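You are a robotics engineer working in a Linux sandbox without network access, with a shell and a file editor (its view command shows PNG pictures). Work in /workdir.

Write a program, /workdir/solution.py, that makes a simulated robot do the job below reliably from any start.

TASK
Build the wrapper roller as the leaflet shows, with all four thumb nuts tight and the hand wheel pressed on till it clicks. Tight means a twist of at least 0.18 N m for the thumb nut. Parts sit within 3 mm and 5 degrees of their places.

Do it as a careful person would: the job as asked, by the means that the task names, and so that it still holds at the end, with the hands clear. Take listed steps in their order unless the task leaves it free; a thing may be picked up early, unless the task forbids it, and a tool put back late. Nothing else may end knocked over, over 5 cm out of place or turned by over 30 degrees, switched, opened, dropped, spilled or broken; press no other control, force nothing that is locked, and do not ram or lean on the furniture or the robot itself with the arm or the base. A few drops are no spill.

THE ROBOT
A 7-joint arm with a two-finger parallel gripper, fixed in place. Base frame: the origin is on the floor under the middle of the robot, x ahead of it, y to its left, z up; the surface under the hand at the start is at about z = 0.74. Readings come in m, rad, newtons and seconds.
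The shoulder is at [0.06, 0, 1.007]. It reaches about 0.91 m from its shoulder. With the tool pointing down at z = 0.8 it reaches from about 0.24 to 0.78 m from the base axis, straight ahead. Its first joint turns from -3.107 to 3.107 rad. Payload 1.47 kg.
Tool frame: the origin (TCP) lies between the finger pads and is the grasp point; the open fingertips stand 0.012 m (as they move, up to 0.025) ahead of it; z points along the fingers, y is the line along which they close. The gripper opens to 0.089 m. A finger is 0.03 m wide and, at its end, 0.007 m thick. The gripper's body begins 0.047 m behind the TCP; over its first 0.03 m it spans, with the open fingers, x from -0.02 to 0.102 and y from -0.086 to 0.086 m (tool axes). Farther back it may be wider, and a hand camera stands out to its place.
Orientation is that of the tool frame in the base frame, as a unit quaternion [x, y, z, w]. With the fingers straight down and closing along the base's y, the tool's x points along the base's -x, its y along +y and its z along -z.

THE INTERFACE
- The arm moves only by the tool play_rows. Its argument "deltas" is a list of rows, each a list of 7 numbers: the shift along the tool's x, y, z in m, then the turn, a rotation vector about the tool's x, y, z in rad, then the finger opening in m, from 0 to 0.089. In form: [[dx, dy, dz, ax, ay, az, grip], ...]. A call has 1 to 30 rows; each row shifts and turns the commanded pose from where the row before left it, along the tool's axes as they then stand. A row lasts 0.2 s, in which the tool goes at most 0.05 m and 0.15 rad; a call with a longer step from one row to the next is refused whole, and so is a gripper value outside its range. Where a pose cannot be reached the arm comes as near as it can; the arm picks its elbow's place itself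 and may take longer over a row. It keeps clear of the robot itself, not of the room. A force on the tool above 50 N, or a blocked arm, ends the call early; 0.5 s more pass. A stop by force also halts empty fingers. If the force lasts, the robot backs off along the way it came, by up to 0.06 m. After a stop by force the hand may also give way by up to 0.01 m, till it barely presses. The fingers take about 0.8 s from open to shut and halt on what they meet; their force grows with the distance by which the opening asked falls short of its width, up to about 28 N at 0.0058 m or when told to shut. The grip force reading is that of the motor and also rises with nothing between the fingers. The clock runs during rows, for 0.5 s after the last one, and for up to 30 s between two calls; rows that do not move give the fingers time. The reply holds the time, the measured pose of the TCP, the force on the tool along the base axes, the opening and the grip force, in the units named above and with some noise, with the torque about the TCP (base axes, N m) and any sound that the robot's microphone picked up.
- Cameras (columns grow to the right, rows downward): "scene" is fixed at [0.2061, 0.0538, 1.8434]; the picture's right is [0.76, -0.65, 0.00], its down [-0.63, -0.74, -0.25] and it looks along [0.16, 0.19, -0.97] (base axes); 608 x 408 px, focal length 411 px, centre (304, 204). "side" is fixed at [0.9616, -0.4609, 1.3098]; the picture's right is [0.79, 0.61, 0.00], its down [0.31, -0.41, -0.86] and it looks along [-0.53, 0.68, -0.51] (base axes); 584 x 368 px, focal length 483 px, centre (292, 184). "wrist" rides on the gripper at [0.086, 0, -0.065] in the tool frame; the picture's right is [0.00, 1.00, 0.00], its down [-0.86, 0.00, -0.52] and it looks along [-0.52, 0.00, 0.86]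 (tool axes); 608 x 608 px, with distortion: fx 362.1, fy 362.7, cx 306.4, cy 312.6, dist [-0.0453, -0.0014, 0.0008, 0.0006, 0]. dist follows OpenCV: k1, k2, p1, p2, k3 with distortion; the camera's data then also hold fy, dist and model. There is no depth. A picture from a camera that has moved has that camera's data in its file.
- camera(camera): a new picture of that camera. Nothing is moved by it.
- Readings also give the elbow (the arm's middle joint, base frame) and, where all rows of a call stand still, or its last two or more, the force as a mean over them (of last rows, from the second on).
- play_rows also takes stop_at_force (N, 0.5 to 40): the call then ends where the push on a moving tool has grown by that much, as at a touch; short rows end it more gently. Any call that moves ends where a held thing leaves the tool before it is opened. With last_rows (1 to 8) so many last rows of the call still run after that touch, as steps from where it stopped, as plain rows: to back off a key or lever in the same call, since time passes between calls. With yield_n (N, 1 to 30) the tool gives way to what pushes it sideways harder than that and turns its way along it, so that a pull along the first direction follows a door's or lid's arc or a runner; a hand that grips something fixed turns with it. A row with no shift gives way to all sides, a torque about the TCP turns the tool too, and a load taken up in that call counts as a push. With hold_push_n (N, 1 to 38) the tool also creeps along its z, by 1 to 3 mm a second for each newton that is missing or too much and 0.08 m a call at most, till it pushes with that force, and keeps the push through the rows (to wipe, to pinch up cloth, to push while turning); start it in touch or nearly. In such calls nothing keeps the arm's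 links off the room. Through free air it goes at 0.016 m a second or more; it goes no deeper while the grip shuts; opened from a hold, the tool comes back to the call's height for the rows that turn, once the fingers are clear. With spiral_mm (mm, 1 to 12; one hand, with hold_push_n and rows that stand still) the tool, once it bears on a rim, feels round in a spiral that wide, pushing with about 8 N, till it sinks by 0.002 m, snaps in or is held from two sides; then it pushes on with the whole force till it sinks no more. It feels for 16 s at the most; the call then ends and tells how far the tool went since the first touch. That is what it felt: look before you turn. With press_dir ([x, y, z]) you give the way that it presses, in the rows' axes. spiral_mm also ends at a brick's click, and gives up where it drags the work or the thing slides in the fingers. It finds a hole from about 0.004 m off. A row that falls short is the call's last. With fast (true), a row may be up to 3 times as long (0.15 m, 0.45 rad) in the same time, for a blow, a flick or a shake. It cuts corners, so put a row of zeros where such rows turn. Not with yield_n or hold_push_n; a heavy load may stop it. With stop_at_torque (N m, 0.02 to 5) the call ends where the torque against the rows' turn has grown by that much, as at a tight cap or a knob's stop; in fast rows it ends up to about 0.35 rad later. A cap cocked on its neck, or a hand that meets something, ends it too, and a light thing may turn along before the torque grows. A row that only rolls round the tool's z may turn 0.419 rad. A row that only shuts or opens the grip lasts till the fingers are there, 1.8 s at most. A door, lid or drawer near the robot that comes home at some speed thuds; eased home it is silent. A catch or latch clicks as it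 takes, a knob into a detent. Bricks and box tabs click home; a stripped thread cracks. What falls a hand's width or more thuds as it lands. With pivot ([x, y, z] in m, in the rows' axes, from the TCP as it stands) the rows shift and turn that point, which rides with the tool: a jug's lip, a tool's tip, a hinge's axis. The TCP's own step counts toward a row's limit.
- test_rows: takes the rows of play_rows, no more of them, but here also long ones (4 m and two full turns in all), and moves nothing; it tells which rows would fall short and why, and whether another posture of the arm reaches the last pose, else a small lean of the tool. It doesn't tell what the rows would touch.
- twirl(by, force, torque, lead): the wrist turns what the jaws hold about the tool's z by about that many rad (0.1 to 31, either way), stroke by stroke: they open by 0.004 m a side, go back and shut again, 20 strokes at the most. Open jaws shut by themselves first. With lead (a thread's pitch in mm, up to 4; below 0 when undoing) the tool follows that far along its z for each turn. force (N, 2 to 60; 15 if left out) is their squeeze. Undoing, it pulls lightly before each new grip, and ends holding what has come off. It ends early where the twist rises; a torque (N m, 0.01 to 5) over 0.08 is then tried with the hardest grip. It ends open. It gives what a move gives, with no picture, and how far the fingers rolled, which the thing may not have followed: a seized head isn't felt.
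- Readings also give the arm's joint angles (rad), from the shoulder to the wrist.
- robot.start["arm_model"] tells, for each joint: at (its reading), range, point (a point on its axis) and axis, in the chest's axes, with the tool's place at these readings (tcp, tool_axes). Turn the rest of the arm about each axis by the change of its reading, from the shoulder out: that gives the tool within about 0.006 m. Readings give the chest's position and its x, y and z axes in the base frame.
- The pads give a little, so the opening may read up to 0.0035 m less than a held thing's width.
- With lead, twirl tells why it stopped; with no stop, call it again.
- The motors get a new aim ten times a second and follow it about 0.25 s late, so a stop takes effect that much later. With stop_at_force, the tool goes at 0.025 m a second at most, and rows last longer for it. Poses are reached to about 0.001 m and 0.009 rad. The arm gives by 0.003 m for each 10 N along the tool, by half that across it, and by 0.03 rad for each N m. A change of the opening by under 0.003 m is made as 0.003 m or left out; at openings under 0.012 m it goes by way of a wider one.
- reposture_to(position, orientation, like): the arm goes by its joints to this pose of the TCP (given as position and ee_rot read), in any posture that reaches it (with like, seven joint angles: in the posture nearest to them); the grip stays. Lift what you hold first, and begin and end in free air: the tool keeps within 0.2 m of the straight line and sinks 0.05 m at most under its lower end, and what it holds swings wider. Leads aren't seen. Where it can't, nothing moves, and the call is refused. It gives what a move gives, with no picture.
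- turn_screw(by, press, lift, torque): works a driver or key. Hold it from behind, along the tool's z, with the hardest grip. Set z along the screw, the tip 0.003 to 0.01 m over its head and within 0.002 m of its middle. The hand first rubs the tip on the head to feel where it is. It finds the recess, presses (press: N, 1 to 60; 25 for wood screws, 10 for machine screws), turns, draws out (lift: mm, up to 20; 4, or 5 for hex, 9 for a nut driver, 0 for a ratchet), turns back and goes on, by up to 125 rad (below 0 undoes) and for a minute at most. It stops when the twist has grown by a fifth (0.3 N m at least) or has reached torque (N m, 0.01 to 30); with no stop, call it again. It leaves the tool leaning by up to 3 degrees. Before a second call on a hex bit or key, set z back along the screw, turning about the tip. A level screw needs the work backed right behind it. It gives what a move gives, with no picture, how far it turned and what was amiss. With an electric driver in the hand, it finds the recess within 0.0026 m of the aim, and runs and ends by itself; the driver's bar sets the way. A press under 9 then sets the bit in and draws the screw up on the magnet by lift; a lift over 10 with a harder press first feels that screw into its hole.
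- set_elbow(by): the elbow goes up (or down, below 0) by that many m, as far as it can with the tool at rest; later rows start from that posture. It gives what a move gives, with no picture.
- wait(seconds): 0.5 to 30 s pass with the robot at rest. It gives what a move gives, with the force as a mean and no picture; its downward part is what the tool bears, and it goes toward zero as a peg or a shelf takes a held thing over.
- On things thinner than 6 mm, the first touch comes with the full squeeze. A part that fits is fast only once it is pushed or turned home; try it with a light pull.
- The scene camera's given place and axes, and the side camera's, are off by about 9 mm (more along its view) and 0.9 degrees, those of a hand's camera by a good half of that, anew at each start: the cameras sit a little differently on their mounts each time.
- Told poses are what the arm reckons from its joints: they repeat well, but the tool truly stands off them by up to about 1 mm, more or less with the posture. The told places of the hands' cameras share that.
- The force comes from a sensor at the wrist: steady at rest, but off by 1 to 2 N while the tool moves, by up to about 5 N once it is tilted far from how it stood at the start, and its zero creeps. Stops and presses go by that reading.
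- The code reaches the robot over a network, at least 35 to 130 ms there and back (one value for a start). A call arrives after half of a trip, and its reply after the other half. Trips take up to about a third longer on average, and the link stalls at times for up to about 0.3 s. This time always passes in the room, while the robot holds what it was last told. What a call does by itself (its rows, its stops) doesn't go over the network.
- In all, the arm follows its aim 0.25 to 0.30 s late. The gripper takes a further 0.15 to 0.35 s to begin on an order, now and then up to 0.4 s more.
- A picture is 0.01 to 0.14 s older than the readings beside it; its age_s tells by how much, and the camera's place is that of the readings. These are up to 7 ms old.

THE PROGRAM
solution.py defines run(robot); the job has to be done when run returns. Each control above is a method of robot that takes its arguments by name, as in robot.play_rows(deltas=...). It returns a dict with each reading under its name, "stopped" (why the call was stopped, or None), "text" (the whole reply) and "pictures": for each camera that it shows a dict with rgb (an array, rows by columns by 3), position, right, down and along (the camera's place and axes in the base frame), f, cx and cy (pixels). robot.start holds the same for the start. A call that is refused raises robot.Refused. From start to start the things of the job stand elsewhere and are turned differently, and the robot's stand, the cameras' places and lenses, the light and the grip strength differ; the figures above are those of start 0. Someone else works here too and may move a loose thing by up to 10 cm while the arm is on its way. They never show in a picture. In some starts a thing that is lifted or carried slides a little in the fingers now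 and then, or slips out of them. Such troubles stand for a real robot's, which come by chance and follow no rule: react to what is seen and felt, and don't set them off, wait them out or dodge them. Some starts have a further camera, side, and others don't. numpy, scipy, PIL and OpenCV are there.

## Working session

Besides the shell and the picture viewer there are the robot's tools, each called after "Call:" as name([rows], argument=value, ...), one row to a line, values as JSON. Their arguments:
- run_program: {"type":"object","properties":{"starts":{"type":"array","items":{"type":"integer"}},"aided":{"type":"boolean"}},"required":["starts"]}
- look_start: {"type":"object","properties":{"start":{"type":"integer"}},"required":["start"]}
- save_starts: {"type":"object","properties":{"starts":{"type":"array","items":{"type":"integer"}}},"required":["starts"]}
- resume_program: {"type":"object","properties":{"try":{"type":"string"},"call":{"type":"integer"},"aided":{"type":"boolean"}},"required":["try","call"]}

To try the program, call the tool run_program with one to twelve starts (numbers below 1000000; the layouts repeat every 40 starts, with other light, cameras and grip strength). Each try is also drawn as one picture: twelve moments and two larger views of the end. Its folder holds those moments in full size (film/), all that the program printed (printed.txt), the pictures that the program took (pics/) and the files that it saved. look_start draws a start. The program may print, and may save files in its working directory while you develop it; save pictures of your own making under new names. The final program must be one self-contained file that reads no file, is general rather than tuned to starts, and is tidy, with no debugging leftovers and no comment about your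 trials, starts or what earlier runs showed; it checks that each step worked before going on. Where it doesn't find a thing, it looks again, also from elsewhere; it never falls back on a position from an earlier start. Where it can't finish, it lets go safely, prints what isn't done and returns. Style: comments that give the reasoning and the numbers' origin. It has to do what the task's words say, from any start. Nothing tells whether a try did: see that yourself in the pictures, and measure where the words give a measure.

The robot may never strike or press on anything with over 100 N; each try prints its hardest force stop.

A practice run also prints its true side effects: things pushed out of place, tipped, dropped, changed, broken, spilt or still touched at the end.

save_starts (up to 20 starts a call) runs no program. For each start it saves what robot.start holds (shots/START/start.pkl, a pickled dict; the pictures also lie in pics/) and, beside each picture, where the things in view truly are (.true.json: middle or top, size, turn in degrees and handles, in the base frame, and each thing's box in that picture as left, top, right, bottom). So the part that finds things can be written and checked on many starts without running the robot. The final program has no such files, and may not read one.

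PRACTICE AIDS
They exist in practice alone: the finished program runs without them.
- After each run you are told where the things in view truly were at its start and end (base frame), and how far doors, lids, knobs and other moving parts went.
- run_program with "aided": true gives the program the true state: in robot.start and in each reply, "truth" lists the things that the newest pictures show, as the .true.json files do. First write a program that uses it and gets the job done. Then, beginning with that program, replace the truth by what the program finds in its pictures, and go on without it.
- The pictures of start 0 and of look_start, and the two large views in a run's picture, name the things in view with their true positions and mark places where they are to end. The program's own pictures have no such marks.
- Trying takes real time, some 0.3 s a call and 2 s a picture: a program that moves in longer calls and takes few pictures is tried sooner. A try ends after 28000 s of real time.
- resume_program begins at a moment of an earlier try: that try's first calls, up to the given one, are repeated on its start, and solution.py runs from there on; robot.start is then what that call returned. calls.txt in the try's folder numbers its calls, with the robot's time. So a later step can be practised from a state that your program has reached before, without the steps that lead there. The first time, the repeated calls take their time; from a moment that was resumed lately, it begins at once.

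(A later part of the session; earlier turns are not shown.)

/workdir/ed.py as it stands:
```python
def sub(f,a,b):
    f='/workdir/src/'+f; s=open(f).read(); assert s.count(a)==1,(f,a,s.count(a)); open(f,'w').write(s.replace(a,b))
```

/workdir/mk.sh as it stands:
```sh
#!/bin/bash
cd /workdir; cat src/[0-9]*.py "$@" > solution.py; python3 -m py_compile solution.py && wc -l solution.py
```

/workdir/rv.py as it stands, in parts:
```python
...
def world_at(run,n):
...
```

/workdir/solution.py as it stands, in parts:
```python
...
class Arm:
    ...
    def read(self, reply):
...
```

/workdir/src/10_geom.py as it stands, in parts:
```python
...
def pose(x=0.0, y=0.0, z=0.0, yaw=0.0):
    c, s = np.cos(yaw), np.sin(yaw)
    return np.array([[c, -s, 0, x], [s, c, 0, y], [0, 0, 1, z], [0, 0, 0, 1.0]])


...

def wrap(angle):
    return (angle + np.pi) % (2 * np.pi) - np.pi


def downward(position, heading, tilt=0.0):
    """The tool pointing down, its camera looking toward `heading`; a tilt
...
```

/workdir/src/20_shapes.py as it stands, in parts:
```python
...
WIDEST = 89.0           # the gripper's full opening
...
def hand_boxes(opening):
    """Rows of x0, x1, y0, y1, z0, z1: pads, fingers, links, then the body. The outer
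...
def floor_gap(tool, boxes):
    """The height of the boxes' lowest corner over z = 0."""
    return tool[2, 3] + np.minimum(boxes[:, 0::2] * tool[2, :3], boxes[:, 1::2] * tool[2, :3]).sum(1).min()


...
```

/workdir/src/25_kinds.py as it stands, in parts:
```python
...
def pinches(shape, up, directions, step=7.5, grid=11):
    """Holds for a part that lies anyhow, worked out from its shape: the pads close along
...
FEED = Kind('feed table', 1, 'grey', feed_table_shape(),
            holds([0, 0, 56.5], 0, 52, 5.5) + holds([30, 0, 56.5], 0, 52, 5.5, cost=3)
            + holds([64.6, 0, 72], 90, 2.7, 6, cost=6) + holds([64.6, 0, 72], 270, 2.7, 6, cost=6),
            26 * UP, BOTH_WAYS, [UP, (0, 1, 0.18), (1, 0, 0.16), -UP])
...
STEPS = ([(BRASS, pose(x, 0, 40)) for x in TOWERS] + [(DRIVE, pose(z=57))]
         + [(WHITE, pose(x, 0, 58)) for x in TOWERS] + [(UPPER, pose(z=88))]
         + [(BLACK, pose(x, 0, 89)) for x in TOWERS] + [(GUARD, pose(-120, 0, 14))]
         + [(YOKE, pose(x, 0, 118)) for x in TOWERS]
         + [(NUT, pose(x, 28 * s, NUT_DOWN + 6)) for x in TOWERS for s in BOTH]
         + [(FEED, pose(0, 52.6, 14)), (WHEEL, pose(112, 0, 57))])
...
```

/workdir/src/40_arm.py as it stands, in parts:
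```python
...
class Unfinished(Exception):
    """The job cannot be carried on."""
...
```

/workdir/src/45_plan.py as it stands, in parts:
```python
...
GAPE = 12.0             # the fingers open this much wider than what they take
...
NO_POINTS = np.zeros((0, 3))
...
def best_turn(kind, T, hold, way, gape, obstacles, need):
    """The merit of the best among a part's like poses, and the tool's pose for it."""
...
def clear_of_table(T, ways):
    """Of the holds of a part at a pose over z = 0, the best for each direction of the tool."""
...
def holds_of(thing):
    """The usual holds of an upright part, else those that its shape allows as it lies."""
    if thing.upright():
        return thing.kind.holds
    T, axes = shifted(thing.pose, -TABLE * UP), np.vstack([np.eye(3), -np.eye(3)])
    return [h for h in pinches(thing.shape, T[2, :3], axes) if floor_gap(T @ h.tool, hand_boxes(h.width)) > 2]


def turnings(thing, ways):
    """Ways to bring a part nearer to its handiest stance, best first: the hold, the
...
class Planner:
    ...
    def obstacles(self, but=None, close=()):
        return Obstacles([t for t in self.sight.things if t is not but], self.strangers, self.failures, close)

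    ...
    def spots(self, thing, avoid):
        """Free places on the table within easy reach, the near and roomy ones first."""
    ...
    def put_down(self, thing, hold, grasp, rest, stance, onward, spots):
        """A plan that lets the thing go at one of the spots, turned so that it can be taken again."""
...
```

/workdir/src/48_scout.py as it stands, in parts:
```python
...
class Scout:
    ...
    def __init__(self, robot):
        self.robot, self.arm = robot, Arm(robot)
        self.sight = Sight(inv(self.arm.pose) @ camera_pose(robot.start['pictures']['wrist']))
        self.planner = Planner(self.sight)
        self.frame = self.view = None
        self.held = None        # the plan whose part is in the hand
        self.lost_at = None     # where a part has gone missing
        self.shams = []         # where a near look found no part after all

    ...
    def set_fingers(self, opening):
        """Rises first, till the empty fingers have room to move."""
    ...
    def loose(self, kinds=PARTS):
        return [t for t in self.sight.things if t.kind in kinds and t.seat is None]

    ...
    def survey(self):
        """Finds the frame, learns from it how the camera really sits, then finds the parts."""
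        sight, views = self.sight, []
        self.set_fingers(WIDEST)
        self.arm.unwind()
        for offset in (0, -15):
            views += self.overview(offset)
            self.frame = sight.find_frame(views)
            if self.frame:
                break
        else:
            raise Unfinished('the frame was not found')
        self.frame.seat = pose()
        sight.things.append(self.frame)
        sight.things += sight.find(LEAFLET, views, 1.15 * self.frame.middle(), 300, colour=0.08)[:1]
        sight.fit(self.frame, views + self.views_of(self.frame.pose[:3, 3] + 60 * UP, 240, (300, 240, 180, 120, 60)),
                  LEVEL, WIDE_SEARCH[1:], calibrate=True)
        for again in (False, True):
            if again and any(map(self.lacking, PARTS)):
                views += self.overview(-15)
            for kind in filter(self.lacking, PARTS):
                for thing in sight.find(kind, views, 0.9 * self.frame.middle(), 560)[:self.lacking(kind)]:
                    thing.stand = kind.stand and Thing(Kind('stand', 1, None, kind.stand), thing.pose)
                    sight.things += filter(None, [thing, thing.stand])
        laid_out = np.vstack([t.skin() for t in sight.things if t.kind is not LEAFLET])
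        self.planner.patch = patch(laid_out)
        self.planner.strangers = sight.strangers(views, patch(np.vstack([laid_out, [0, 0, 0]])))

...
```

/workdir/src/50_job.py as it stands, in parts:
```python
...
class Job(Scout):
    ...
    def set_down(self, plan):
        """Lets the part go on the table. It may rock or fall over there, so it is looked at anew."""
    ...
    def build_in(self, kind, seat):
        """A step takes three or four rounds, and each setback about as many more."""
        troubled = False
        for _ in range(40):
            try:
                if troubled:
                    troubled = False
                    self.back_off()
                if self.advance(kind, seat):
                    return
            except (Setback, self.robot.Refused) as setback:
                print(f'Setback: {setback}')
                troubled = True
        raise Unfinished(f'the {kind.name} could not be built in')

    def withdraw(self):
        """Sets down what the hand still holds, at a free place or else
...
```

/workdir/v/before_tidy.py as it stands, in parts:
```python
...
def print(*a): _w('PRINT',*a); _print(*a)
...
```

```bash
cd /workdir && export OMP_NUM_THREADS=1 OPENBLAS_NUM_THREADS=1 && grep -h -A1 "EXAMINE.*feed" runs/038*/log.txt | grep TAKE | cut -c12-100 | tail -n +1 | grep -v "0.98 0.18" | head; grep -c "EXAMINE.*feed.*0.98 0.18" runs/038*/log.txt; cat > t35.py <<'E'
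from rv import *
r,S,P,v=world_at('038_start243',146); t=[t for t in S.things if t.kind is FEED][0]; print(t.pose.round(2))
t0=time.time(); ways=holds_of(t); print(len(ways),sorted({round(h.width) for h in ways}),time.time()-t0)
tn=turnings(t,ways); around=P.obstacles(close=[t]); spots=P.spots(t,NO_POINTS); print(len(tn),len(spots))
for hold,rest,st in tn[:14]:
    take=best_turn(FEED,t.pose,hold,pick_way,GAPE,around,5)
    print('w%.0f c%.1f'%(hold.width,hold.cost),rest[2,:3].round(2),st[2,:3].round(2),'lean take %.0f put %.0f'%(np.degrees(np.arccos(-(t.pose@hold.tool)[2,2])),np.degrees(np.arccos(-(rest@hold.tool)[2,2]))),take and round(take[0],1))
home=FEED.stances[0]
for w in sorted({round(h.width) for h in ways}):
    o=[(round(floor_gap(home@h.tool,hand_boxes(h.width))),round(np.degrees(np.arccos(-(home@h.tool)[2,2]))),round(np.degrees(np.arccos(-(t.pose@h.tool)[2,2])))) for h in ways if round(h.width)==w]
    print(w,len(o),sorted(set(o),key=lambda a:a[1])[:8])
E
python t35.py
```

```text
 TAKE feed (473 142 767 up -0.08 0.97 0.22) RELAY hold w24 c9.8 lean 9
 TAKE thumb(423 23 749 up -0.00 -0.00 1.00) RELAY hold w26 c0.0 lean 0
 TAKE feed (527 92 777 up -0.00 0.00 1.00) final hold w52 c0.0 lean 0
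 TAKE feed (831 95 777 up 0.00 -0.00 1.00) final hold w52 c4.4 lean 12
 TAKE feed (771 18 777 up -0.00 0.00 1.00) final hold w52 c0.7 lean 6
TAKE feed (566 -391 777 up 0.00 -0.00 1.00) final hold w52 c0.0 lean 0
 TAKE thumb(404 367 749 up 0.00 -0.00 1.00) RELAY hold w26 c0.0 lean 0
 TAKE feed (560 -148 777 up -0.00 -0.00 1.00) final hold w52 c0.0 lean 0
TAKE feed (660 202 777 up -0.00 0.00 1.00) final hold w52 c3.0 lean 0
runs/038_start243/log.txt:6
runs/038_start247/log.txt:0
runs/038_start250/log.txt:0
runs/038_start253/log.txt:0
runs/038_start256/log.txt:0
runs/038_start260/log.txt:7
runs/038_start263/log.txt:0
runs/038_start264/log.txt:0
[[  0.83   0.1   -0.55 628.37]
 [ -0.55   0.15  -0.82 165.19]
 [ -0.     0.98   0.18 756.13]
 [  0.     0.     0.     1.  ]]
448 [24, 58] 1.0090124607086182
62 10
w24 c9.8 [-0.    0.23  0.97] [0. 0. 1.] lean take 8 put 59 7.7
w24 c12.9 [-0.    0.23  0.97] [0. 0. 1.] lean take 15 put 52 7.1
w58 c7.6 [-0.    0.98  0.18] [-0.    0.98  0.18] lean take 10 put 10 9.6
w58 c7.6 [-0.    0.98  0.18] [-0.    0.98  0.18] lean take 10 put 10 None
w58 c7.5 [-0.    0.98  0.18] [-0.    0.98  0.18] lean take 18 put 18 6.8
w58 c7.5 [-0.    0.98  0.18] [-0.    0.98  0.18] lean take 18 put 18 7.2
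w58 c7.5 [-0.    0.98  0.18] [-0.    0.98  0.18] lean take 18 put 18 7.2
w58 c7.5 [-0.    0.98  0.18] [-0.    0.98  0.18] lean take 18 put 18 4.2
w58 c8.2 [-0.    0.98  0.18] [-0.    0.98  0.18] lean take 13 put 13 7.0
w58 c8.2 [-0.    0.98  0.18] [-0.    0.98  0.18] lean take 13 put 13 2.9
w58 c8.2 [-0.    0.98  0.18] [-0.    0.98  0.18] lean take 13 put 13 7.0
w58 c8.2 [-0.    0.98  0.18] [-0.    0.98  0.18] lean take 13 put 13 6.6
w58 c7.8 [-0.    0.98  0.18] [-0.    0.98  0.18] lean take 25 put 25 5.2
w58 c7.8 [-0.    0.98  0.18] [-0.    0.98  0.18] lean take 25 put 25 4.8
24 238 [(-40, 65, 15), (7, 65, 15), (1, 72, 8), (-4, 72, 8), (-3, 72, 8), (-51, 72, 8), (-52, 72, 8), (0, 72, 8)]
58 210 [(-48, 90, 10), (-48, 90, 39), (-48, 90, 13), (-48, 90, 32), (-48, 90, 25), (-48, 90, 18), (-48, 90, 46)]
```

```bash
cd /workdir && export OMP_NUM_THREADS=1 OPENBLAS_NUM_THREADS=1 && python - <<'E'
from ed import sub
sub('45_plan.py','''    """The usual holds of an upright part, else those that its shape allows as it lies."""''','''    """The usual holds of an upright part, else those that its shape allows as it lies.
    A wall under 5 mm is too thin to be found from the shape, so its usual holds are added."""''')
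sub('45_plan.py','''    return [h for h in pinches(thing.shape, T[2, :3], axes) if floor_gap(T @ h.tool, hand_boxes(h.width)) > 2]''',
'''    ways = pinches(thing.shape, T[2, :3], axes) + [h for h in thing.kind.holds if h.width < 5]
    return [h for h in ways if floor_gap(T @ h.tool, hand_boxes(h.width)) > 2]''')
sub('48_scout.py','''        self.set_fingers(WIDEST)
        views = [] if self.lost_at''','''        if len(self.shams) > 5:
            raise Unfinished(f'six near looks have found no {kind.name}')
        self.set_fingers(WIDEST)
        views = [] if self.lost_at''')
sub('50_job.py','''        troubled = False
        for _ in range(40):''','''        troubled, self.shams = False, []
        for _ in range(40):''')
sub('48_scout.py','''# where a near look found no part after all''','''# where, in this step, a near look found no part after all''')
E
python t35.py | head -12 | tail -6
cat > src/x_side.py <<'E'

# practice only: lays the feed table on its side, then builds it in
def _run(robot):
    job=Job(robot); job.survey(); t=job.loose([FEED])[0]; P=job.planner; around=P.obstacles(close=[t]); rest=FEED.stances[1]; plan=None
    for h in clear_of_table(rest,[h for h in FEED.holds if h.width<5]):
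        take=best_turn(FEED,t.pose,h,pick_way,GAPE,around,3)
        plan=plan or take and P.put_down(t,h,take[1],rest,rest,[],P.spots(t,NO_POINTS))
    if not plan: return print('no way to lay it down')
    job.take(plan); job.set_down(plan); t.relays=3
    try: job.build_in(*STEPS[15]); print('done')
    except Unfinished as e: print('FAILED',e)
    job.withdraw()
E
./mk.sh src/x_log.py src/x_side.py
```

```text
w3 c7.4 [0. 0. 1.] [0. 0. 1.] lean take 68 put 12 None
w3 c7.4 [-0.    0.23  0.97] [0. 0. 1.] lean take 68 put 1 None
w3 c8.4 [0. 0. 1.] [0. 0. 1.] lean take 60 put 20 None
w3 c8.4 [-0.    0.23  0.97] [0. 0. 1.] lean take 60 put 7 None
w3 c9.4 [0. 0. 1.] [0. 0. 1.] lean take 52 put 28 None
w3 c9.4 [-0.    0.23  0.97] [0. 0. 1.] lean take 52 put 15 None
2107 solution.py
```

Call:
run_program(starts=[283,287,303])

```text
start 283: the program ran to its end; ended at 95 s after 73 calls; force stops 0; side effects: none; picture: runs/039_start283/film.png
truly, at the start (base frame, m): red roller frame middle [0.473, 0.331, 0.809], turned -45.0 degrees; brass bearing middle [0.307, 0.233, 0.749], turned 34.0 degrees; brass bearing middle [0.128, 0.418, 0.749], turned -97.0 degrees; white bearing middle [-0.002, 0.5, 0.755], turned -133.0 degrees; white bearing middle [0.189, 0.297, 0.755], turned -134.0 degrees; black bearing middle [0.269, 0.187, 0.754], turned -161.0 degrees; black bearing middle [0.159, 0.374, 0.754], turned 130.0 degrees; drive roller middle [0.24, 0.469, 0.761], turned -54.0 degrees; upper roller middle [0.283, 0.513, 0.761], turned -54.0 degrees; steel yoke middle [0.081, 0.563, 0.75], turned 126.0 degrees; steel yoke middle [0.458, 0.16, 0.75], turned -45.0 degrees; feed table middle [0.653, 0.177, 0.777], turned 115.0 degrees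; teal gear guard middle [0.52, 0.116, 0.79], turned -157.0 degrees; thumb nut middle [0.535, 0.412, 0.749], turned -75.0 degrees; thumb nut middle [0.422, 0.022, 0.749], turned 9.0 degrees; thumb nut middle [0.227, 0.369, 0.749], turned -9.0 degrees
truly, at the end (base frame, m): red roller frame middle [0.473, 0.331, 0.809], turned -45.0 degrees; brass bearing middle [0.307, 0.233, 0.749], turned 34.0 degrees; brass bearing middle [0.128, 0.418, 0.749], turned -97.0 degrees; white bearing middle [-0.002, 0.5, 0.755], turned -133.0 degrees; white bearing middle [0.189, 0.297, 0.755], turned -134.0 degrees; black bearing middle [0.269, 0.187, 0.754], turned -161.0 degrees; black bearing middle [0.159, 0.374, 0.754], turned 130.0 degrees; drive roller middle [0.24, 0.469, 0.761], turned -54.0 degrees; upper roller middle [0.283, 0.513, 0.761], turned -54.0 degrees; steel yoke middle [0.081, 0.563, 0.75], turned 126.0 degrees; steel yoke middle [0.458, 0.16, 0.75], turned -45.0 degrees; feed table middle [0.653, 0.177, 0.777], turned 115.0 degrees; teal gear guard middle [0.52, 0.116, 0.79], turned -157.0 degrees; thumb nut middle [0.535, 0.412, 0.749], turned -75.0 degrees; thumb nut middle [0.422, 0.022, 0.749], turned 9.0 degrees; thumb nut middle [0.227, 0.369, 0.749], turned -9.0 degrees
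no way to lay it down

start 287: the program ran to its end; ended at 605 s after 307 calls; force stops 0; side effects: none; picture: runs/039_start287/film.png
truly, at the start (base frame, m): red roller frame middle [0.508, 0.296, 0.809], turned -45.0 degrees; brass bearing middle [0.189, 0.296, 0.749], turned -19.0 degrees; brass bearing middle [0.334, 0.288, 0.749], turned -46.0 degrees; white bearing middle [0.28, 0.301, 0.755], turned -61.0 degrees; white bearing middle [0.161, 0.401, 0.755], turned 101.0 degrees; black bearing middle [0.084, 0.492, 0.754], turned 71.0 degrees; black bearing middle [0.262, 0.44, 0.754], turned -160.0 degrees; drive roller middle [0.329, 0.515, 0.761], turned -34.0 degrees; upper roller middle [0.354, 0.571, 0.761], turned -34.0 degrees; steel yoke middle [0.041, 0.432, 0.75], turned 80.0 degrees; steel yoke middle [0.668, 0.281, 0.75], turned -123.0 degrees; feed table middle [0.52, 0.076, 0.777], turned -135.0 degrees; teal gear guard middle [0.471, 0.167, 0.79], turned -111.0 degrees; thumb nut middle [0.27, 0.222, 0.749], turned 75.0 degrees; thumb nut middle [0.559, -0.019, 0.749], turned -123.0 degrees; thumb nut middle [0.402, 0.121, 0.749], turned -142.0 degrees
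truly, at the end (base frame, m): red roller frame middle [0.508, 0.296, 0.809], turned -45.0 degrees; brass bearing middle [0.189, 0.296, 0.749], turned -19.0 degrees; brass bearing middle [0.334, 0.288, 0.749], turned -46.0 degrees; white bearing middle [0.28, 0.301, 0.755], turned -61.0 degrees; white bearing middle [0.161, 0.401, 0.755], turned 101.0 degrees; black bearing middle [0.084, 0.492, 0.754], turned 71.0 degrees; black bearing middle [0.262, 0.44, 0.754], turned -160.0 degrees; drive roller middle [0.329, 0.515, 0.761], turned -34.0 degrees; upper roller middle [0.354, 0.571, 0.761], turned -34.0 degrees; steel yoke middle [0.041, 0.432, 0.75], turned 80.0 degrees; steel yoke middle [0.668, 0.281, 0.75], turned -123.0 degrees; feed table middle [0.614, 0.107, 0.771], turned 168.0 degrees; teal gear guard middle [0.471, 0.167, 0.79], turned -111.0 degrees; thumb nut middle [0.27, 0.222, 0.749], turned 75.0 degrees; thumb nut middle [0.559, -0.019, 0.749], turned -123.0 degrees; thumb nut middle [0.402, 0.121, 0.749], turned -142.0 degrees
Setback: the fingers missed the feed table
FAILED no feed table was found

start 303: the program ran to its end; ended at 400 s after 219 calls; force stops 0; side effects: none; picture: runs/039_start303/film.png
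truly, at the start (base frame, m): red roller frame middle [0.53, 0.048, 0.809], turned 84.0 degrees; brass bearing middle [0.377, 0.384, 0.749], turned -128.0 degrees; brass bearing middle [0.307, 0.137, 0.749], turned 70.0 degrees; white bearing middle [0.317, 0.374, 0.755], turned -77.0 degrees; white bearing middle [0.389, 0.263, 0.755], turned 121.0 degrees; black bearing middle [0.29, 0.307, 0.754], turned -124.0 degrees; black bearing middle [0.403, 0.323, 0.754], turned -136.0 degrees; drive roller middle [0.5, 0.312, 0.761], turned -73.0 degrees; upper roller middle [0.554, 0.341, 0.761], turned -73.0 degrees; steel yoke middle [0.389, 0.122, 0.75], turned 168.0 degrees; steel yoke middle [0.587, -0.145, 0.75], turned -105.0 degrees; feed table middle [0.548, -0.276, 0.777], turned 71.0 degrees; teal gear guard middle [0.336, -0.153, 0.79], turned -116.0 degrees; thumb nut middle [0.337, -0.017, 0.749], turned -173.0 degrees; thumb nut middle [0.292, 0.225, 0.749], turned 29.0 degrees; thumb nut middle [0.29, -0.033, 0.749], turned 1.0 degrees
truly, at the end (base frame, m): red roller frame middle [0.53, 0.048, 0.809], turned 84.0 degrees; brass bearing middle [0.377, 0.384, 0.749], turned -128.0 degrees; brass bearing middle [0.307, 0.137, 0.749], turned 70.0 degrees; white bearing middle [0.317, 0.374, 0.755], turned -77.0 degrees; white bearing middle [0.389, 0.263, 0.755], turned 121.0 degrees; black bearing middle [0.29, 0.307, 0.754], turned -124.0 degrees; black bearing middle [0.403, 0.323, 0.754], turned -136.0 degrees; drive roller middle [0.5, 0.312, 0.761], turned -73.0 degrees; upper roller middle [0.554, 0.341, 0.761], turned -73.0 degrees; steel yoke middle [0.389, 0.122, 0.75], turned 168.0 degrees; steel yoke middle [0.587, -0.145, 0.75],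 turned -105.0 degrees; feed table middle [0.488, 0.063, 0.791], turned 84.0 degrees; teal gear guard middle [0.336, -0.153, 0.79], turned -116.0 degrees; thumb nut middle [0.337, -0.017, 0.749], turned -173.0 degrees; thumb nut middle [0.292, 0.225, 0.749], turned 29.0 degrees; thumb nut middle [0.29, -0.033, 0.749], turned 1.0 degrees
done
```

```bash
cd /workdir; ./mk.sh; cut -c1-190 runs/039_start287/log.txt | tail -n +2; echo; cut -c1-170 runs/039_start303/log.txt | tail -n +2 | head -20
```

```text
2024 solution.py
t  95 c 71 TAKE feed (520 76 777 up -0.00 -0.00 1.00) RELAY hold w3 c10.3 lean 36
t 148 c 86     aim   p17 0.84 
t 152 c 88     shut [164.6, -202.8, 87.4] F[-0.1, 0.5, -1.4] T[-0.06, 0.17, 0.07] o2.9 q7 -2.6 
t 153 c 89 SET_DOWN
t 167 c 95     load  p18 [-0.2 0.2 -0.2 | 0.0 -0.3 -0.1] 0.76 0.76 o2.9 
t 167 c 96     stop [264.8, -99.5, 41.5] F[2.1, -0.1, -1.3] T[0.21, 0.31, 0.21] o2.9 q7 0.8 stopped in row 7: TOUCH
t 171 c 96     short 0.1
t 212 c122 EXAMINE p23 feed (577 90 763 up 0.00 0.98 0.18) 0.75 
t 212 c122 TAKE feed (577 90 763 up 0.00 0.98 0.18) RELAY hold w3 c10.3 lean 44
t 254 c131     aim   p24 0.80 
t 258 c133     shut [263.7, -98.4, 42.4] F[2.3, -0.5, -1.5] T[0.16, 0.36, 0.22] o2.9 q7 0.9 
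t 259 c134 SET_DOWN
t 270 c140     load  p25 [0.0 0.1 0.3 | 0.1 0.3 -0.1] 0.69 0.69 o3.2 
t 270 c141     stop [140.6, -136.4, 87.9] F[2.2, 0.4, -1.2] T[0.17, 0.34, 0.14] o2.9 q7 -2.1 stopped in row 7: TOUCH
t 274 c141     short 0.7
t 312 c167 EXAMINE p30 feed (577 89 777 up -0.00 -0.00 1.00) 0.78 
t 312 c167 TAKE feed (577 89 777 up -0.00 -0.00 1.00) final hold w52 c0.0 lean 0
t 361 c182     aim   p31 0.82 
t 365 c184     shut [185.3, -90.6, 73.7] F[-0.1, -0.5, 0.3] T[0.08, -0.01, -0.0] o0.0 q7 0.4 
t 365 c184 LOSE feed (576 89 777 up -0.00 -0.00 1.00) p31 0.82 
t 365 c184 PRINT Setback: the fingers missed the feed table
t 394 c206 STOCK p35 gone [] unsure []
t 484 c255 STOCK p46 gone [] unsure []
t 573 c304 STOCK p57 gone [] unsure []
t 573 c304 PRINT FAILED no feed table was found
t 604 c305 END cpu 853

t  96 c 72 TAKE feed (549 -277 777 up -0.00 -0.00 1.00) RELAY hold w3 c8.4 lean 20
t 146 c 86     aim   p17 0.75 
t 150 c 88     shut [-394.7, -36.3, 89.5] F[-1.0, -0.6, -1.0] T[0.19, -0.14, -0.01] o3.2 q7 -0.3 
t 151 c 89 SET_DOWN
t 160 c 96     load  p18 [-1.2 0.1 0.1 | -0.4 0.4 0.1] 0.79 0.79 o3.2 
t 160 c 97     stop [-381.9, -75.2, 38.6] F[2.3, -0.6, 1.6] T[0.06, 0.27, -0.08] o2.8 q7 -2.2 stopped in row 7: TOUCH
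t 165 c 97     short -0.2
t 202 c124 EXAMINE p23 feed (547 -253 763 up 0.00 0.98 0.18) 0.75 
t 202 c124 TAKE feed (547 -253 763 up 0.00 0.98 0.18) RELAY hold w3 c8.4 lean 60
t 256 c142     aim   p24 0.81 
t 260 c144     shut [-382.1, -73.8, 37.9] F[1.9, -0.1, 1.4] T[0.06, 0.32, -0.06] o2.8 q7 -2.2 
t 261 c145 SET_DOWN
t 269 c150     load  p25 [-0.6 -0.0 0.4 | -0.4 -0.3 0.5] 0.72 0.72 o3.2 
t 269 c151     stop [-370.1, -21.8, 90.2] F[-0.7, -0.9, -0.6] T[0.14, -0.06, -0.02] o2.8 q7 -0.1 stopped in row 7: TOUCH
t 273 c151     short 0.6
t 308 c176 EXAMINE p30 feed (549 -254 777 up -0.00 0.00 1.00) 0.72 
t 308 c176 TAKE feed (549 -254 777 up -0.00 0.00 1.00) final hold w52 c0.0 lean 0
t 361 c192     aim   p31 0.79 
t 365 c194     shut [-308.1, -41.2, 73.9] F[-0.4, 0.2, 0.1] T[-0.01, -0.04, -0.0] o52.0 q7 -1.5 
t 373 c200     frame p32 [0.1 0.1 0.2 | 0.0 -0.0 -0.0] 0.80
```

View /workdir/runs/039_start287/film.png

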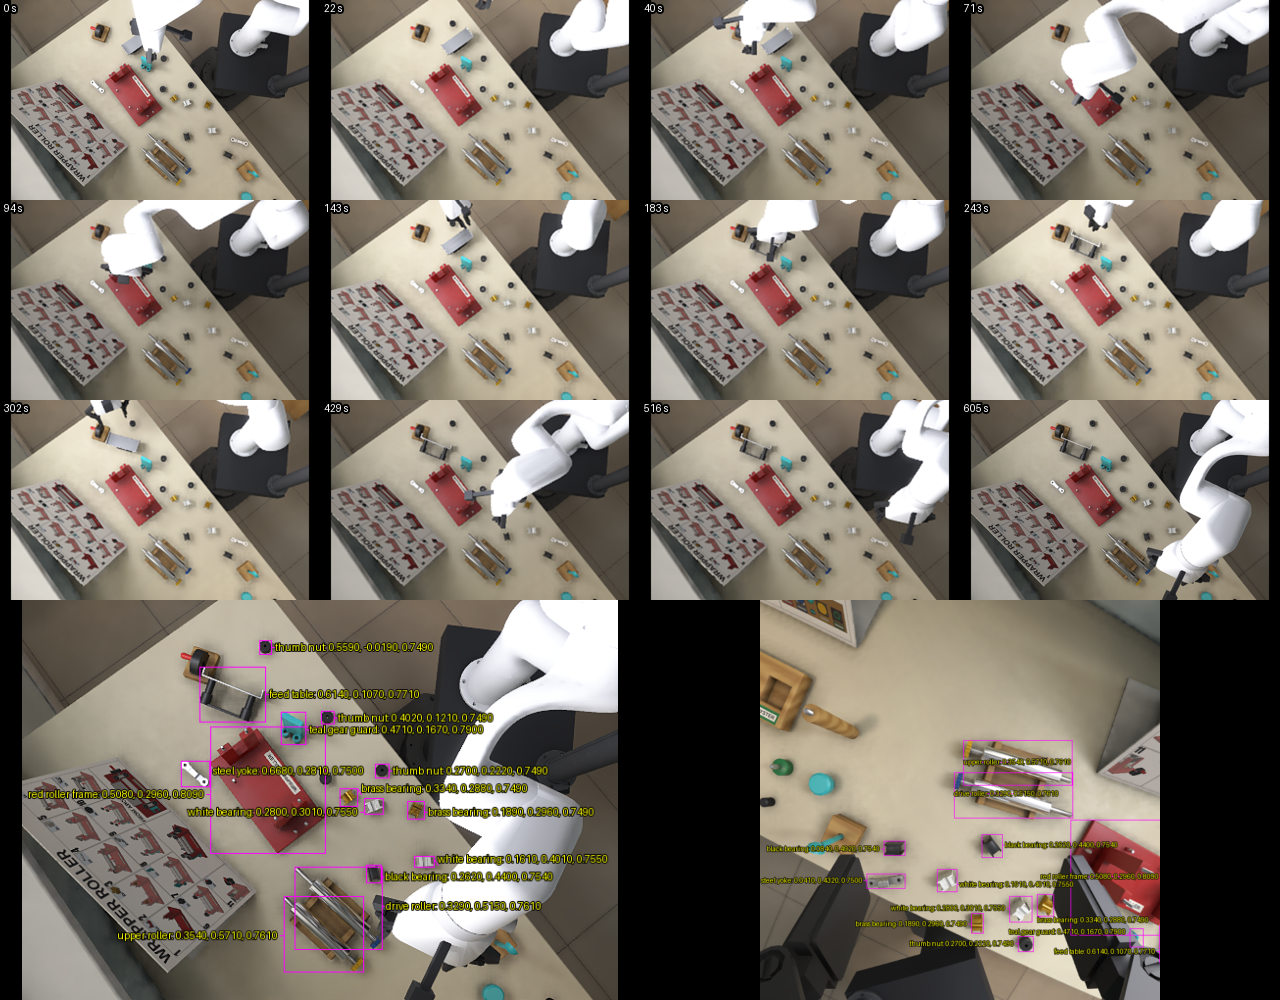

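```bash
cd /workdir && ./mk.sh && awk 'length>120{print FNR": "length}' solution.py; grep -n "open(\|pickle\|truth\|print(" solution.py; python - <<'E'
import ast,re
s=open('solution.py').read(); t=ast.parse(s)
names=set()
for n in ast.walk(t):
    if isinstance(n,(ast.FunctionDef,ast.ClassDef)): names.add(n.name)
    if isinstance(n,ast.Name) and isinstance(n.ctx,ast.Store): names.add(n.id)
    if isinstance(n,ast.Attribute) and isinstance(n.ctx,ast.Store): names.add(n.attr)
    if isinstance(n,ast.arg): names.add(n.arg)
    if isinstance(n,ast.alias): names.add(n.name.split('.')[-1] if not n.asname else n.asname)
print('once:',[n for n in names if len(re.findall(r'\b%s\b'%n,s))<2])
E
grep -n -i "start [0-9]\|trial\b.*show\|earlier run\|practice" solution.py; cp solution.py v/final_a.py; head -c 700 runs/037_start21/calls.txt; grep -m3 -i "snap\|torque" runs/037_start21/calls.txt | cut -c1-300
```

```text
2024 solution.py
1995:                print(f'Setback: {setback}')
2021:        print('The wrapper roller is built.')
2023:        print(f"Stopped: {reason}. Not done: {', '.join(kind.name for kind, _ in undone)}.")
once: ['wrap']
1 2.2 s play_rows
2 5.5 s play_rows
3 7.0 s reposture_to
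4 7.9 s play_rows
5 9.0 s wait
6 9.1 s camera
7 11.3 s play_rows
8 12.2 s play_rows
9 13.3 s wait
10 13.4 s camera
11 15.7 s play_rows
12 17.0 s reposture_to
13 17.8 s play_rows
14 18.9 s wait
15 19.0 s camera
16 21.5 s play_rows
17 22.3 s play_rows
18 23.4 s wait
19 23.5 s camera
20 26.5 s play_rows
21 28.6 s reposture_to
22 29.5 s play_rows
23 30.6 s wait
24 30.7 s camera
25 32.8 s play_rows
26 33.7 s play_rows
27 34.8 s wait
28 34.9 s camera
29 39.5 s play_rows
30 40.4 s play_rows
31 41.5 s wait
32 41.6 s camera
33 43.9 s play_rows
34 45.2 s reposture_to
35 46.1 s play_rows
36 47.2 s wait
37 47.3 s camera
38 49.7 s play_rows
39 50.9
```

```bash
cd /workdir && python - <<'E'
from ed import sub
sub('10_geom.py','''def wrap(angle):
    return (angle + np.pi) % (2 * np.pi) - np.pi


''','')
E
./mk.sh && grep -c "wrap(" solution.py; cp solution.py v/final_a.py; md5sum solution.py
```

```text
2020 solution.py
0
9fb77cab006361bcb91c9ee4845010f4  solution.py
```

Call:
run_program(starts=[28,29,30,31,32,33,34,35])

```text
start 28: the program ran to its end; ended at 2509 s after 1275 calls; force stops 0; side effects: none; picture: runs/040_start28/film.png
truly, at the start (base frame, m): red roller frame middle [0.575, -0.162, 0.809], turned -93.0 degrees; brass bearing middle [0.478, 0.279, 0.749], turned 71.0 degrees; brass bearing middle [0.451, 0.092, 0.749], turned 89.0 degrees; white bearing middle [0.442, 0.232, 0.755], turned 82.0 degrees; white bearing middle [0.383, 0.246, 0.755], turned 89.0 degrees; black bearing middle [0.381, 0.137, 0.754], turned -174.0 degrees; black bearing middle [0.701, 0.141, 0.754], turned 54.0 degrees; drive roller middle [0.538, 0.108, 0.761], turned -81.0 degrees; upper roller middle [0.596, 0.128, 0.761], turned -81.0 degrees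; steel yoke middle [0.374, -0.031, 0.75], turned 16.0 degrees; steel yoke middle [0.412, -0.188, 0.75], turned -5.0 degrees; feed table middle [0.59, -0.418, 0.777], turned 84.0 degrees; teal gear guard middle [0.32, -0.316, 0.79], turned 76.0 degrees; thumb nut middle [0.487, -0.438, 0.749], turned -34.0 degrees; thumb nut middle [0.332, -0.126, 0.749], turned -16.0 degrees; thumb nut middle [0.511, -0.335, 0.749], turned -9.0 degrees
truly, at the end (base frame, m): red roller frame middle [0.574, -0.162, 0.809], turned -93.0 degrees; brass bearing middle [0.57, -0.086, 0.789], turned 87.0 degrees; brass bearing middle [0.56, -0.257, 0.789], turned 87.0 degrees; white bearing middle [0.56, -0.257, 0.813], turned 87.0 degrees; white bearing middle [0.569, -0.086, 0.813], turned 87.0 degrees; black bearing middle [0.56, -0.256, 0.843], turned 87.0 degrees; black bearing middle [0.569, -0.086, 0.843], turned -93.0 degrees; drive roller middle [0.564, -0.177, 0.797], turned -3.0 degrees; upper roller middle [0.565, -0.167, 0.828], turned -174.0 degrees; steel yoke middle [0.569, -0.087, 0.868], turned 87.0 degrees; steel yoke middle [0.561, -0.257, 0.868], turned 87.0 degrees; feed table middle [0.617, -0.174, 0.791], turned 87.0 degrees; teal gear guard middle [0.571, -0.059, 0.804], turned -93.0 degrees; thumb nut middle [0.597, -0.088, 0.875], turned -69.0 degrees; thumb nut middle [0.588, -0.258, 0.875], turned -19.0 degrees; thumb nut middle [0.532, -0.255, 0.875], turned -58.0 degrees
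Setback: a part slipped out of the fingers
The wrapper roller is built.

start 29: the program ran to its end; ended at 2663 s after 1312 calls; force stops 0; side effects: none; picture: runs/040_start29/film.png
truly, at the start (base frame, m): red roller frame middle [0.625, 0.238, 0.809], turned -44.0 degrees; brass bearing middle [0.457, 0.114, 0.749], turned 102.0 degrees; brass bearing middle [0.319, 0.37, 0.749], turned 9.0 degrees; white bearing middle [0.584, 0.125, 0.755], turned -29.0 degrees; white bearing middle [0.251, 0.408, 0.755], turned 111.0 degrees; black bearing middle [0.455, 0.257, 0.754], turned 149.0 degrees; black bearing middle [0.613, 0.393, 0.754], turned 48.0 degrees; drive roller middle [0.401, 0.466, 0.761], turned -37.0 degrees; upper roller middle [0.428, 0.52, 0.761], turned -37.0 degrees; steel yoke middle [0.266, 0.568, 0.75], turned 7.0 degrees; steel yoke middle [0.395, 0.338, 0.75], turned -118.0 degrees; feed table middle [0.745, 0.091, 0.777], turned 34.0 degrees; teal gear guard middle [0.849, 0.155, 0.79], turned -130.0 degrees; thumb nut middle [0.295, 0.451, 0.749], turned 176.0 degrees; thumb nut middle [0.608, -0.045, 0.749], turned -69.0 degrees; thumb nut middle [0.611, 0.025, 0.749], turned 44.0 degrees
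truly, at the end (base frame, m): red roller frame middle [0.625, 0.238, 0.809], turned -44.0 degrees; brass bearing middle [0.687, 0.166, 0.789], turned 135.0 degrees; brass bearing middle [0.565, 0.285, 0.789], turned -44.0 degrees; white bearing middle [0.565, 0.285, 0.813], turned -44.0 degrees; white bearing middle [0.687, 0.166, 0.813], turned 136.0 degrees; black bearing middle [0.565, 0.284, 0.843], turned 136.0 degrees; black bearing middle [0.687, 0.166, 0.843], turned 136.0 degrees; drive roller middle [0.63, 0.221, 0.797], turned 46.0 degrees; upper roller middle [0.622, 0.228, 0.828], turned 46.0 degrees; steel yoke middle [0.566, 0.284, 0.868], turned -44.0 degrees; steel yoke middle [0.686, 0.166, 0.868], turned 136.0 degrees; feed table middle [0.662, 0.263, 0.791], turned -44.0 degrees; teal gear guard middle [0.544, 0.305, 0.804], turned -44.0 degrees; thumb nut middle [0.545, 0.264, 0.875], turned 135.0 degrees; thumb nut middle [0.668, 0.146, 0.875], turned -55.0 degrees; thumb nut middle [0.584, 0.304, 0.875], turned 83.0 degrees
Setback: a part slipped out of the fingers
Setback: a part slipped out of the fingers
Setback: the feed table has slid too far in the fingers
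Setback: the feed table has slid too far in the fingers
The wrapper roller is built.

start 30: the program ran to its end; ended at 2661 s after 1335 calls; force stops 0; side effects: none; picture: runs/040_start30/film.png
truly, at the start (base frame, m): red roller frame middle [0.677, 0.248, 0.809], turned -52.0 degrees; brass bearing middle [0.316, 0.558, 0.749], turned -18.0 degrees; brass bearing middle [0.582, 0.57, 0.749], turned -111.0 degrees; white bearing middle [0.432, 0.242, 0.755], turned 16.0 degrees; white bearing middle [0.358, 0.289, 0.755], turned -49.0 degrees; black bearing middle [0.531, 0.235, 0.754], turned 164.0 degrees; black bearing middle [0.562, 0.192, 0.754], turned -145.0 degrees; drive roller middle [0.44, 0.465, 0.761], turned -45.0 degrees; upper roller middle [0.475, 0.515, 0.761], turned -45.0 degrees; steel yoke middle [0.332, 0.466, 0.75], turned -94.0 degrees; steel yoke middle [0.452, 0.353, 0.75], turned 147.0 degrees; feed table middle [0.879, 0.077, 0.777], turned 78.0 degrees; teal gear guard middle [0.656, 0.097, 0.79], turned -59.0 degrees; thumb nut middle [0.549, 0.018, 0.749], turned 172.0 degrees; thumb nut middle [0.555, 0.102, 0.749], turned -36.0 degrees; thumb nut middle [0.385, 0.208, 0.749], turned -21.0 degrees
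truly, at the end (base frame, m): red roller frame middle [0.664, 0.238, 0.809], turned -52.0 degrees; brass bearing middle [0.611, 0.292, 0.789], turned -52.0 degrees; brass bearing middle [0.716, 0.158, 0.789], turned 128.0 degrees; white bearing middle [0.61, 0.291, 0.813], turned -52.0 degrees; white bearing middle [0.716, 0.158, 0.813], turned -52.0 degrees; black bearing middle [0.61, 0.291, 0.843], turned 128.0 degrees; black bearing middle [0.716, 0.158, 0.843], turned 128.0 degrees; drive roller middle [0.667, 0.22, 0.797], turned -143.0 degrees; upper roller middle [0.66, 0.228, 0.828], turned -142.0 degrees; steel yoke middle [0.611, 0.291, 0.868], turned -52.0 degrees; steel yoke middle [0.716, 0.157, 0.868], turned -52.0 degrees; feed table middle [0.704, 0.257, 0.791], turned 128.0 degrees; teal gear guard middle [0.593, 0.314, 0.804], turned -51.0 degrees; thumb nut middle [0.694, 0.14, 0.875], turned 179.0 degrees; thumb nut middle [0.632, 0.309, 0.875], turned -50.0 degrees; thumb nut middle [0.738, 0.175, 0.875], turned -52.0 degrees
Setback: the fingers missed the yoke
The wrapper roller is built.

start 31: the program ran to its end; ended at 2180 s after 1137 calls; force stops 0; side effects: none; picture: runs/040_start31/film.png
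truly, at the start (base frame, m): red roller frame middle [0.535, 0.341, 0.809], turned -45.0 degrees; brass bearing middle [0.427, 0.598, 0.749], turned 114.0 degrees; brass bearing middle [0.431, 0.226, 0.749], turned 149.0 degrees; white bearing middle [0.152, 0.464, 0.755], turned -39.0 degrees; white bearing middle [0.278, 0.337, 0.755], turned 145.0 degrees; black bearing middle [0.355, 0.179, 0.754], turned -126.0 degrees; black bearing middle [0.201, 0.347, 0.754], turned -41.0 degrees; drive roller middle [0.275, 0.464, 0.761], turned -40.0 degrees; upper roller middle [0.305, 0.518, 0.761], turned -40.0 degrees; steel yoke middle [0.097, 0.35, 0.75], turned -156.0 degrees; steel yoke middle [0.42, 0.142, 0.75], turned -1.0 degrees; feed table middle [0.748, 0.12, 0.777], turned 32.0 degrees; teal gear guard middle [0.512, 0.074, 0.79], turned -109.0 degrees; thumb nut middle [0.456, 0.041, 0.749], turned 55.0 degrees; thumb nut middle [0.601, 0.169, 0.749], turned -35.0 degrees; thumb nut middle [0.516, 0.201, 0.749], turned -68.0 degrees
truly, at the end (base frame, m): red roller frame middle [0.535, 0.34, 0.809], turned -45.0 degrees; brass bearing middle [0.596, 0.267, 0.789], turned -46.0 degrees; brass bearing middle [0.476, 0.388, 0.789], turned 135.0 degrees; white bearing middle [0.476, 0.388, 0.813], turned -45.0 degrees; white bearing middle [0.596, 0.267, 0.813], turned 135.0 degrees; black bearing middle [0.595, 0.267, 0.843], turned -45.0 degrees; black bearing middle [0.476, 0.388, 0.843], turned -45.0 degrees; drive roller middle [0.54, 0.323, 0.797], turned -136.0 degrees; upper roller middle [0.533, 0.33, 0.828], turned 23.0 degrees; steel yoke middle [0.476, 0.387, 0.868], turned 133.0 degrees; steel yoke middle [0.597, 0.266, 0.868], turned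 -45.0 degrees; feed table middle [0.573, 0.364, 0.791], turned -45.0 degrees; teal gear guard middle [0.456, 0.407, 0.804], turned -46.0 degrees; thumb nut middle [0.616, 0.287, 0.875], turned 62.0 degrees; thumb nut middle [0.456, 0.368, 0.875], turned -80.0 degrees; thumb nut middle [0.576, 0.247, 0.875], turned -51.0 degrees
Setback: the fingers missed the brass bearing
The wrapper roller is built.

start 32: the program ran to its end; ended at 4282 s after 2031 calls; force stops 0; side effects: none; picture: runs/040_start32/film.png
truly, at the start (base frame, m): red roller frame middle [0.505, 0.268, 0.809], turned -34.0 degrees; brass bearing middle [0.519, 0.44, 0.749], turned 98.0 degrees; brass bearing middle [0.211, 0.553, 0.749], turned 28.0 degrees; white bearing middle [0.297, 0.29, 0.755], turned 130.0 degrees; white bearing middle [0.225, 0.337, 0.755], turned -133.0 degrees; black bearing middle [0.115, 0.51, 0.754], turned 51.0 degrees; black bearing middle [0.168, 0.482, 0.754], turned -84.0 degrees; drive roller middle [0.335, 0.543, 0.761], turned -48.0 degrees; upper roller middle [0.372, 0.591, 0.761], turned -48.0 degrees; steel yoke middle [0.229, 0.439, 0.75], turned 69.0 degrees; steel yoke middle [0.6, 0.11, 0.75], turned -41.0 degrees; feed table middle [0.747, 0.157, 0.777], turned -49.0 degrees; teal gear guard middle [0.689, 0.267, 0.79], turned -135.0 degrees; thumb nut middle [0.624, 0.036, 0.749], turned -25.0 degrees; thumb nut middle [0.338, 0.35, 0.749], turned 114.0 degrees; thumb nut middle [0.369, 0.146, 0.749], turned 1.0 degrees
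truly, at the end (base frame, m): red roller frame middle [0.505, 0.268, 0.809], turned -34.0 degrees; brass bearing middle [0.438, 0.303, 0.789], turned 146.0 degrees; brass bearing middle [0.58, 0.208, 0.789], turned -34.0 degrees; white bearing middle [0.579, 0.208, 0.813], turned 146.0 degrees; white bearing middle [0.438, 0.303, 0.813], turned 146.0 degrees; black bearing middle [0.438, 0.303, 0.843], turned 146.0 degrees; black bearing middle [0.58, 0.208, 0.843], turned -34.0 degrees; drive roller middle [0.514, 0.252, 0.797], turned -124.0 degrees; upper roller middle [0.505, 0.258, 0.828], turned 56.0 degrees; steel yoke middle [0.58, 0.208, 0.868], turned -34.0 degrees; steel yoke middle [0.439, 0.302, 0.868], turned -34.0 degrees; feed table middle [0.538, 0.299, 0.791], turned -34.0 degrees; teal gear guard middle [0.414, 0.318, 0.804], turned -34.0 degrees; thumb nut middle [0.564, 0.185, 0.875], turned -6.0 degrees; thumb nut middle [0.423, 0.279, 0.875], turned 121.0 degrees; thumb nut middle [0.595, 0.232, 0.875], turned -5.0 degrees
Setback: a part slipped out of the fingers
Setback: a part slipped out of the fingers
Setback: a part slipped out of the fingers
Setback: a part slipped out of the fingers
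Setback: the yoke was not at its place
Setback: the fingers missed the yoke
Setback: the fingers missed the yoke
Setback: the yoke was not at its place
Setback: the yoke was not at its place
The wrapper roller is built.

start 33: the program ran to its end; ended at 2146 s after 1127 calls; force stops 0; side effects: none; picture: runs/040_start33/film.png
truly, at the start (base frame, m): red roller frame middle [0.35, 0.427, 0.809], turned -37.0 degrees; brass bearing middle [-0.012, 0.701, 0.749], turned -104.0 degrees; brass bearing middle [-0.04, 0.623, 0.749], turned -61.0 degrees; white bearing middle [-0.123, 0.61, 0.755], turned -55.0 degrees; white bearing middle [0.099, 0.517, 0.755], turned -67.0 degrees; black bearing middle [0.235, 0.335, 0.754], turned 86.0 degrees; black bearing middle [-0.073, 0.686, 0.754], turned -159.0 degrees; drive roller middle [0.111, 0.694, 0.761], turned -53.0 degrees; upper roller middle [0.152, 0.739, 0.761], turned -53.0 degrees; steel yoke middle [0.071, 0.631, 0.75], turned 55.0 degrees; steel yoke middle [0.006, 0.578, 0.75], turned -77.0 degrees; feed table middle [0.58, 0.301, 0.777], turned 11.0 degrees; teal gear guard middle [0.317, 0.214, 0.79], turned -156.0 degrees; thumb nut middle [0.156, 0.344, 0.749], turned 102.0 degrees; thumb nut middle [0.163, 0.415, 0.749], turned 171.0 degrees; thumb nut middle [0.134, 0.471, 0.749], turned 153.0 degrees
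truly, at the end (base frame, m): red roller frame middle [0.349, 0.427, 0.809], turned -37.0 degrees; brass bearing middle [0.284, 0.465, 0.789], turned 143.0 degrees; brass bearing middle [0.42, 0.363, 0.789], turned -37.0 degrees; white bearing middle [0.284, 0.464, 0.813], turned -37.0 degrees; white bearing middle [0.42, 0.363, 0.813], turned -37.0 degrees; black bearing middle [0.42, 0.363, 0.843], turned 143.0 degrees; black bearing middle [0.284, 0.464, 0.843], turned 143.0 degrees; drive roller middle [0.357, 0.41, 0.797], turned -130.0 degrees; upper roller middle [0.35, 0.415, 0.828], turned -101.0 degrees; steel yoke middle [0.284, 0.464, 0.868], turned -37.0 degrees; steel yoke middle [0.421, 0.362, 0.868], turned -37.0 degrees; feed table middle [0.384, 0.455, 0.791], turned 143.0 degrees; teal gear guard middle [0.261, 0.481, 0.804], turned -37.0 degrees; thumb nut middle [0.268, 0.442, 0.875], turned 50.0 degrees; thumb nut middle [0.301, 0.487, 0.875], turned 106.0 degrees; thumb nut middle [0.437, 0.386, 0.875], turned 95.0 degrees
The wrapper roller is built.

start 34: the program ran to its end; ended at 2005 s after 982 calls; force stops 0; side effects: none; picture: runs/040_start34/film.png
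truly, at the start (base frame, m): red roller frame middle [0.543, 0.261, 0.809], turned -45.0 degrees; brass bearing middle [0.187, 0.344, 0.749], turned -153.0 degrees; brass bearing middle [0.455, 0.125, 0.749], turned -112.0 degrees; white bearing middle [0.183, 0.271, 0.755], turned 23.0 degrees; white bearing middle [0.505, 0.458, 0.755], turned -93.0 degrees; black bearing middle [0.242, 0.382, 0.754], turned 26.0 degrees; black bearing middle [0.359, 0.183, 0.754], turned -155.0 degrees; drive roller middle [0.307, 0.461, 0.761], turned -56.0 degrees; upper roller middle [0.35, 0.504, 0.761], turned -56.0 degrees; steel yoke middle [0.558, 0.076, 0.75], turned -71.0 degrees; steel yoke middle [0.285, 0.334, 0.75], turned 155.0 degrees; feed table middle [0.783, 0.049, 0.777], turned -43.0 degrees; teal gear guard middle [0.742, 0.173, 0.79], turned -178.0 degrees; thumb nut middle [0.632, 0.324, 0.749], turned -45.0 degrees; thumb nut middle [0.429, 0.229, 0.749], turned -99.0 degrees; thumb nut middle [0.341, 0.264, 0.749], turned -150.0 degrees
truly, at the end (base frame, m): red roller frame middle [0.525, 0.251, 0.809], turned -34.0 degrees; brass bearing middle [0.458, 0.285, 0.807], turned 147.0 degrees; brass bearing middle [0.458, 0.285, 0.789], turned -34.0 degrees; white bearing middle [0.183, 0.271, 0.755], turned 23.0 degrees; white bearing middle [0.505, 0.458, 0.755], turned -93.0 degrees; black bearing middle [0.242, 0.382, 0.754], turned 26.0 degrees; black bearing middle [0.359, 0.183, 0.754], turned -155.0 degrees; drive roller middle [0.307, 0.461, 0.761], turned -56.0 degrees; upper roller middle [0.35, 0.504, 0.761], turned -56.0 degrees; steel yoke middle [0.558, 0.076, 0.75], turned -71.0 degrees; steel yoke middle [0.285, 0.334, 0.75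], turned 155.0 degrees; feed table middle [0.783, 0.049, 0.777], turned -43.0 degrees; teal gear guard middle [0.742, 0.173, 0.79], turned -178.0 degrees; thumb nut middle [0.632, 0.324, 0.749], turned -45.0 degrees; thumb nut middle [0.426, 0.224, 0.749], turned -102.0 degrees; thumb nut middle [0.341, 0.264, 0.749], turned -150.0 degrees
Setback: the brass bearing did not go home
Setback: the brass bearing did not go home
Setback: the brass bearing did not go home
Setback: the brass bearing did not go home
Setback: the brass bearing did not go home
Setback: the brass bearing did not go home
Setback: the brass bearing did not go home
Setback: the brass bearing did not go home
Setback: the brass bearing did not go home
Setback: the brass bearing did not go home
Stopped: the brass bearing could not be built in. Not done: brass bearing, brass bearing, drive roller, white bearing, white bearing, upper roller, black bearing, black bearing, gear guard, yoke, yoke, thumb nut, thumb nut, thumb nut, thumb nut, feed table, hand wheel.

start 35: the program ran to its end; ended at 2312 s after 1199 calls; force stops 0; side effects: none; picture: runs/040_start35/film.png
truly, at the start (base frame, m): red roller frame middle [0.572, 0.436, 0.809], turned -39.0 degrees; brass bearing middle [0.232, 0.582, 0.749], turned -126.0 degrees; brass bearing middle [0.446, 0.374, 0.749], turned 120.0 degrees; white bearing middle [0.266, 0.429, 0.755], turned 77.0 degrees; white bearing middle [0.407, 0.7, 0.755], turned 53.0 degrees; black bearing middle [0.494, 0.165, 0.754], turned -73.0 degrees; black bearing middle [0.12, 0.592, 0.754], turned -142.0 degrees; drive roller middle [0.337, 0.569, 0.761], turned -44.0 degrees; upper roller middle [0.371, 0.619, 0.761], turned -44.0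 degrees; steel yoke middle [0.317, 0.401, 0.75], turned -63.0 degrees; steel yoke middle [0.529, 0.32, 0.75], turned 50.0 degrees; feed table middle [0.774, 0.282, 0.777], turned 179.0 degrees; teal gear guard middle [0.587, 0.215, 0.79], turned -126.0 degrees; thumb nut middle [0.479, 0.271, 0.749], turned 165.0 degrees; thumb nut middle [0.632, 0.017, 0.749], turned 159.0 degrees; thumb nut middle [0.417, 0.321, 0.749], turned -105.0 degrees
truly, at the end (base frame, m): red roller frame middle [0.56, 0.422, 0.809], turned -39.0 degrees; brass bearing middle [0.497, 0.464, 0.789], turned -39.0 degrees; brass bearing middle [0.628, 0.356, 0.789], turned 141.0 degrees; white bearing middle [0.496, 0.463, 0.813], turned 141.0 degrees; white bearing middle [0.628, 0.356, 0.813], turned -39.0 degrees; black bearing middle [0.629, 0.356, 0.843], turned -39.0 degrees; black bearing middle [0.496, 0.463, 0.843], turned -39.0 degrees; drive roller middle [0.567, 0.405, 0.797], turned 51.0 degrees; upper roller middle [0.559, 0.412, 0.828], turned -129.0 degrees; steel yoke middle [0.498, 0.462, 0.868], turned -39.0 degrees; steel yoke middle [0.63, 0.355, 0.868], turned 141.0 degrees; feed table middle [0.596, 0.45, 0.791], turned 141.0 degrees; teal gear guard middle [0.475, 0.48, 0.804], turned -39.0 degrees; thumb nut middle [0.514, 0.485, 0.875], turned 158.0 degrees; thumb nut middle [0.647, 0.378, 0.875], turned -180.0 degrees; thumb nut middle [0.611, 0.334, 0.875], turned -120.0 degrees
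The wrapper roller is built.
```

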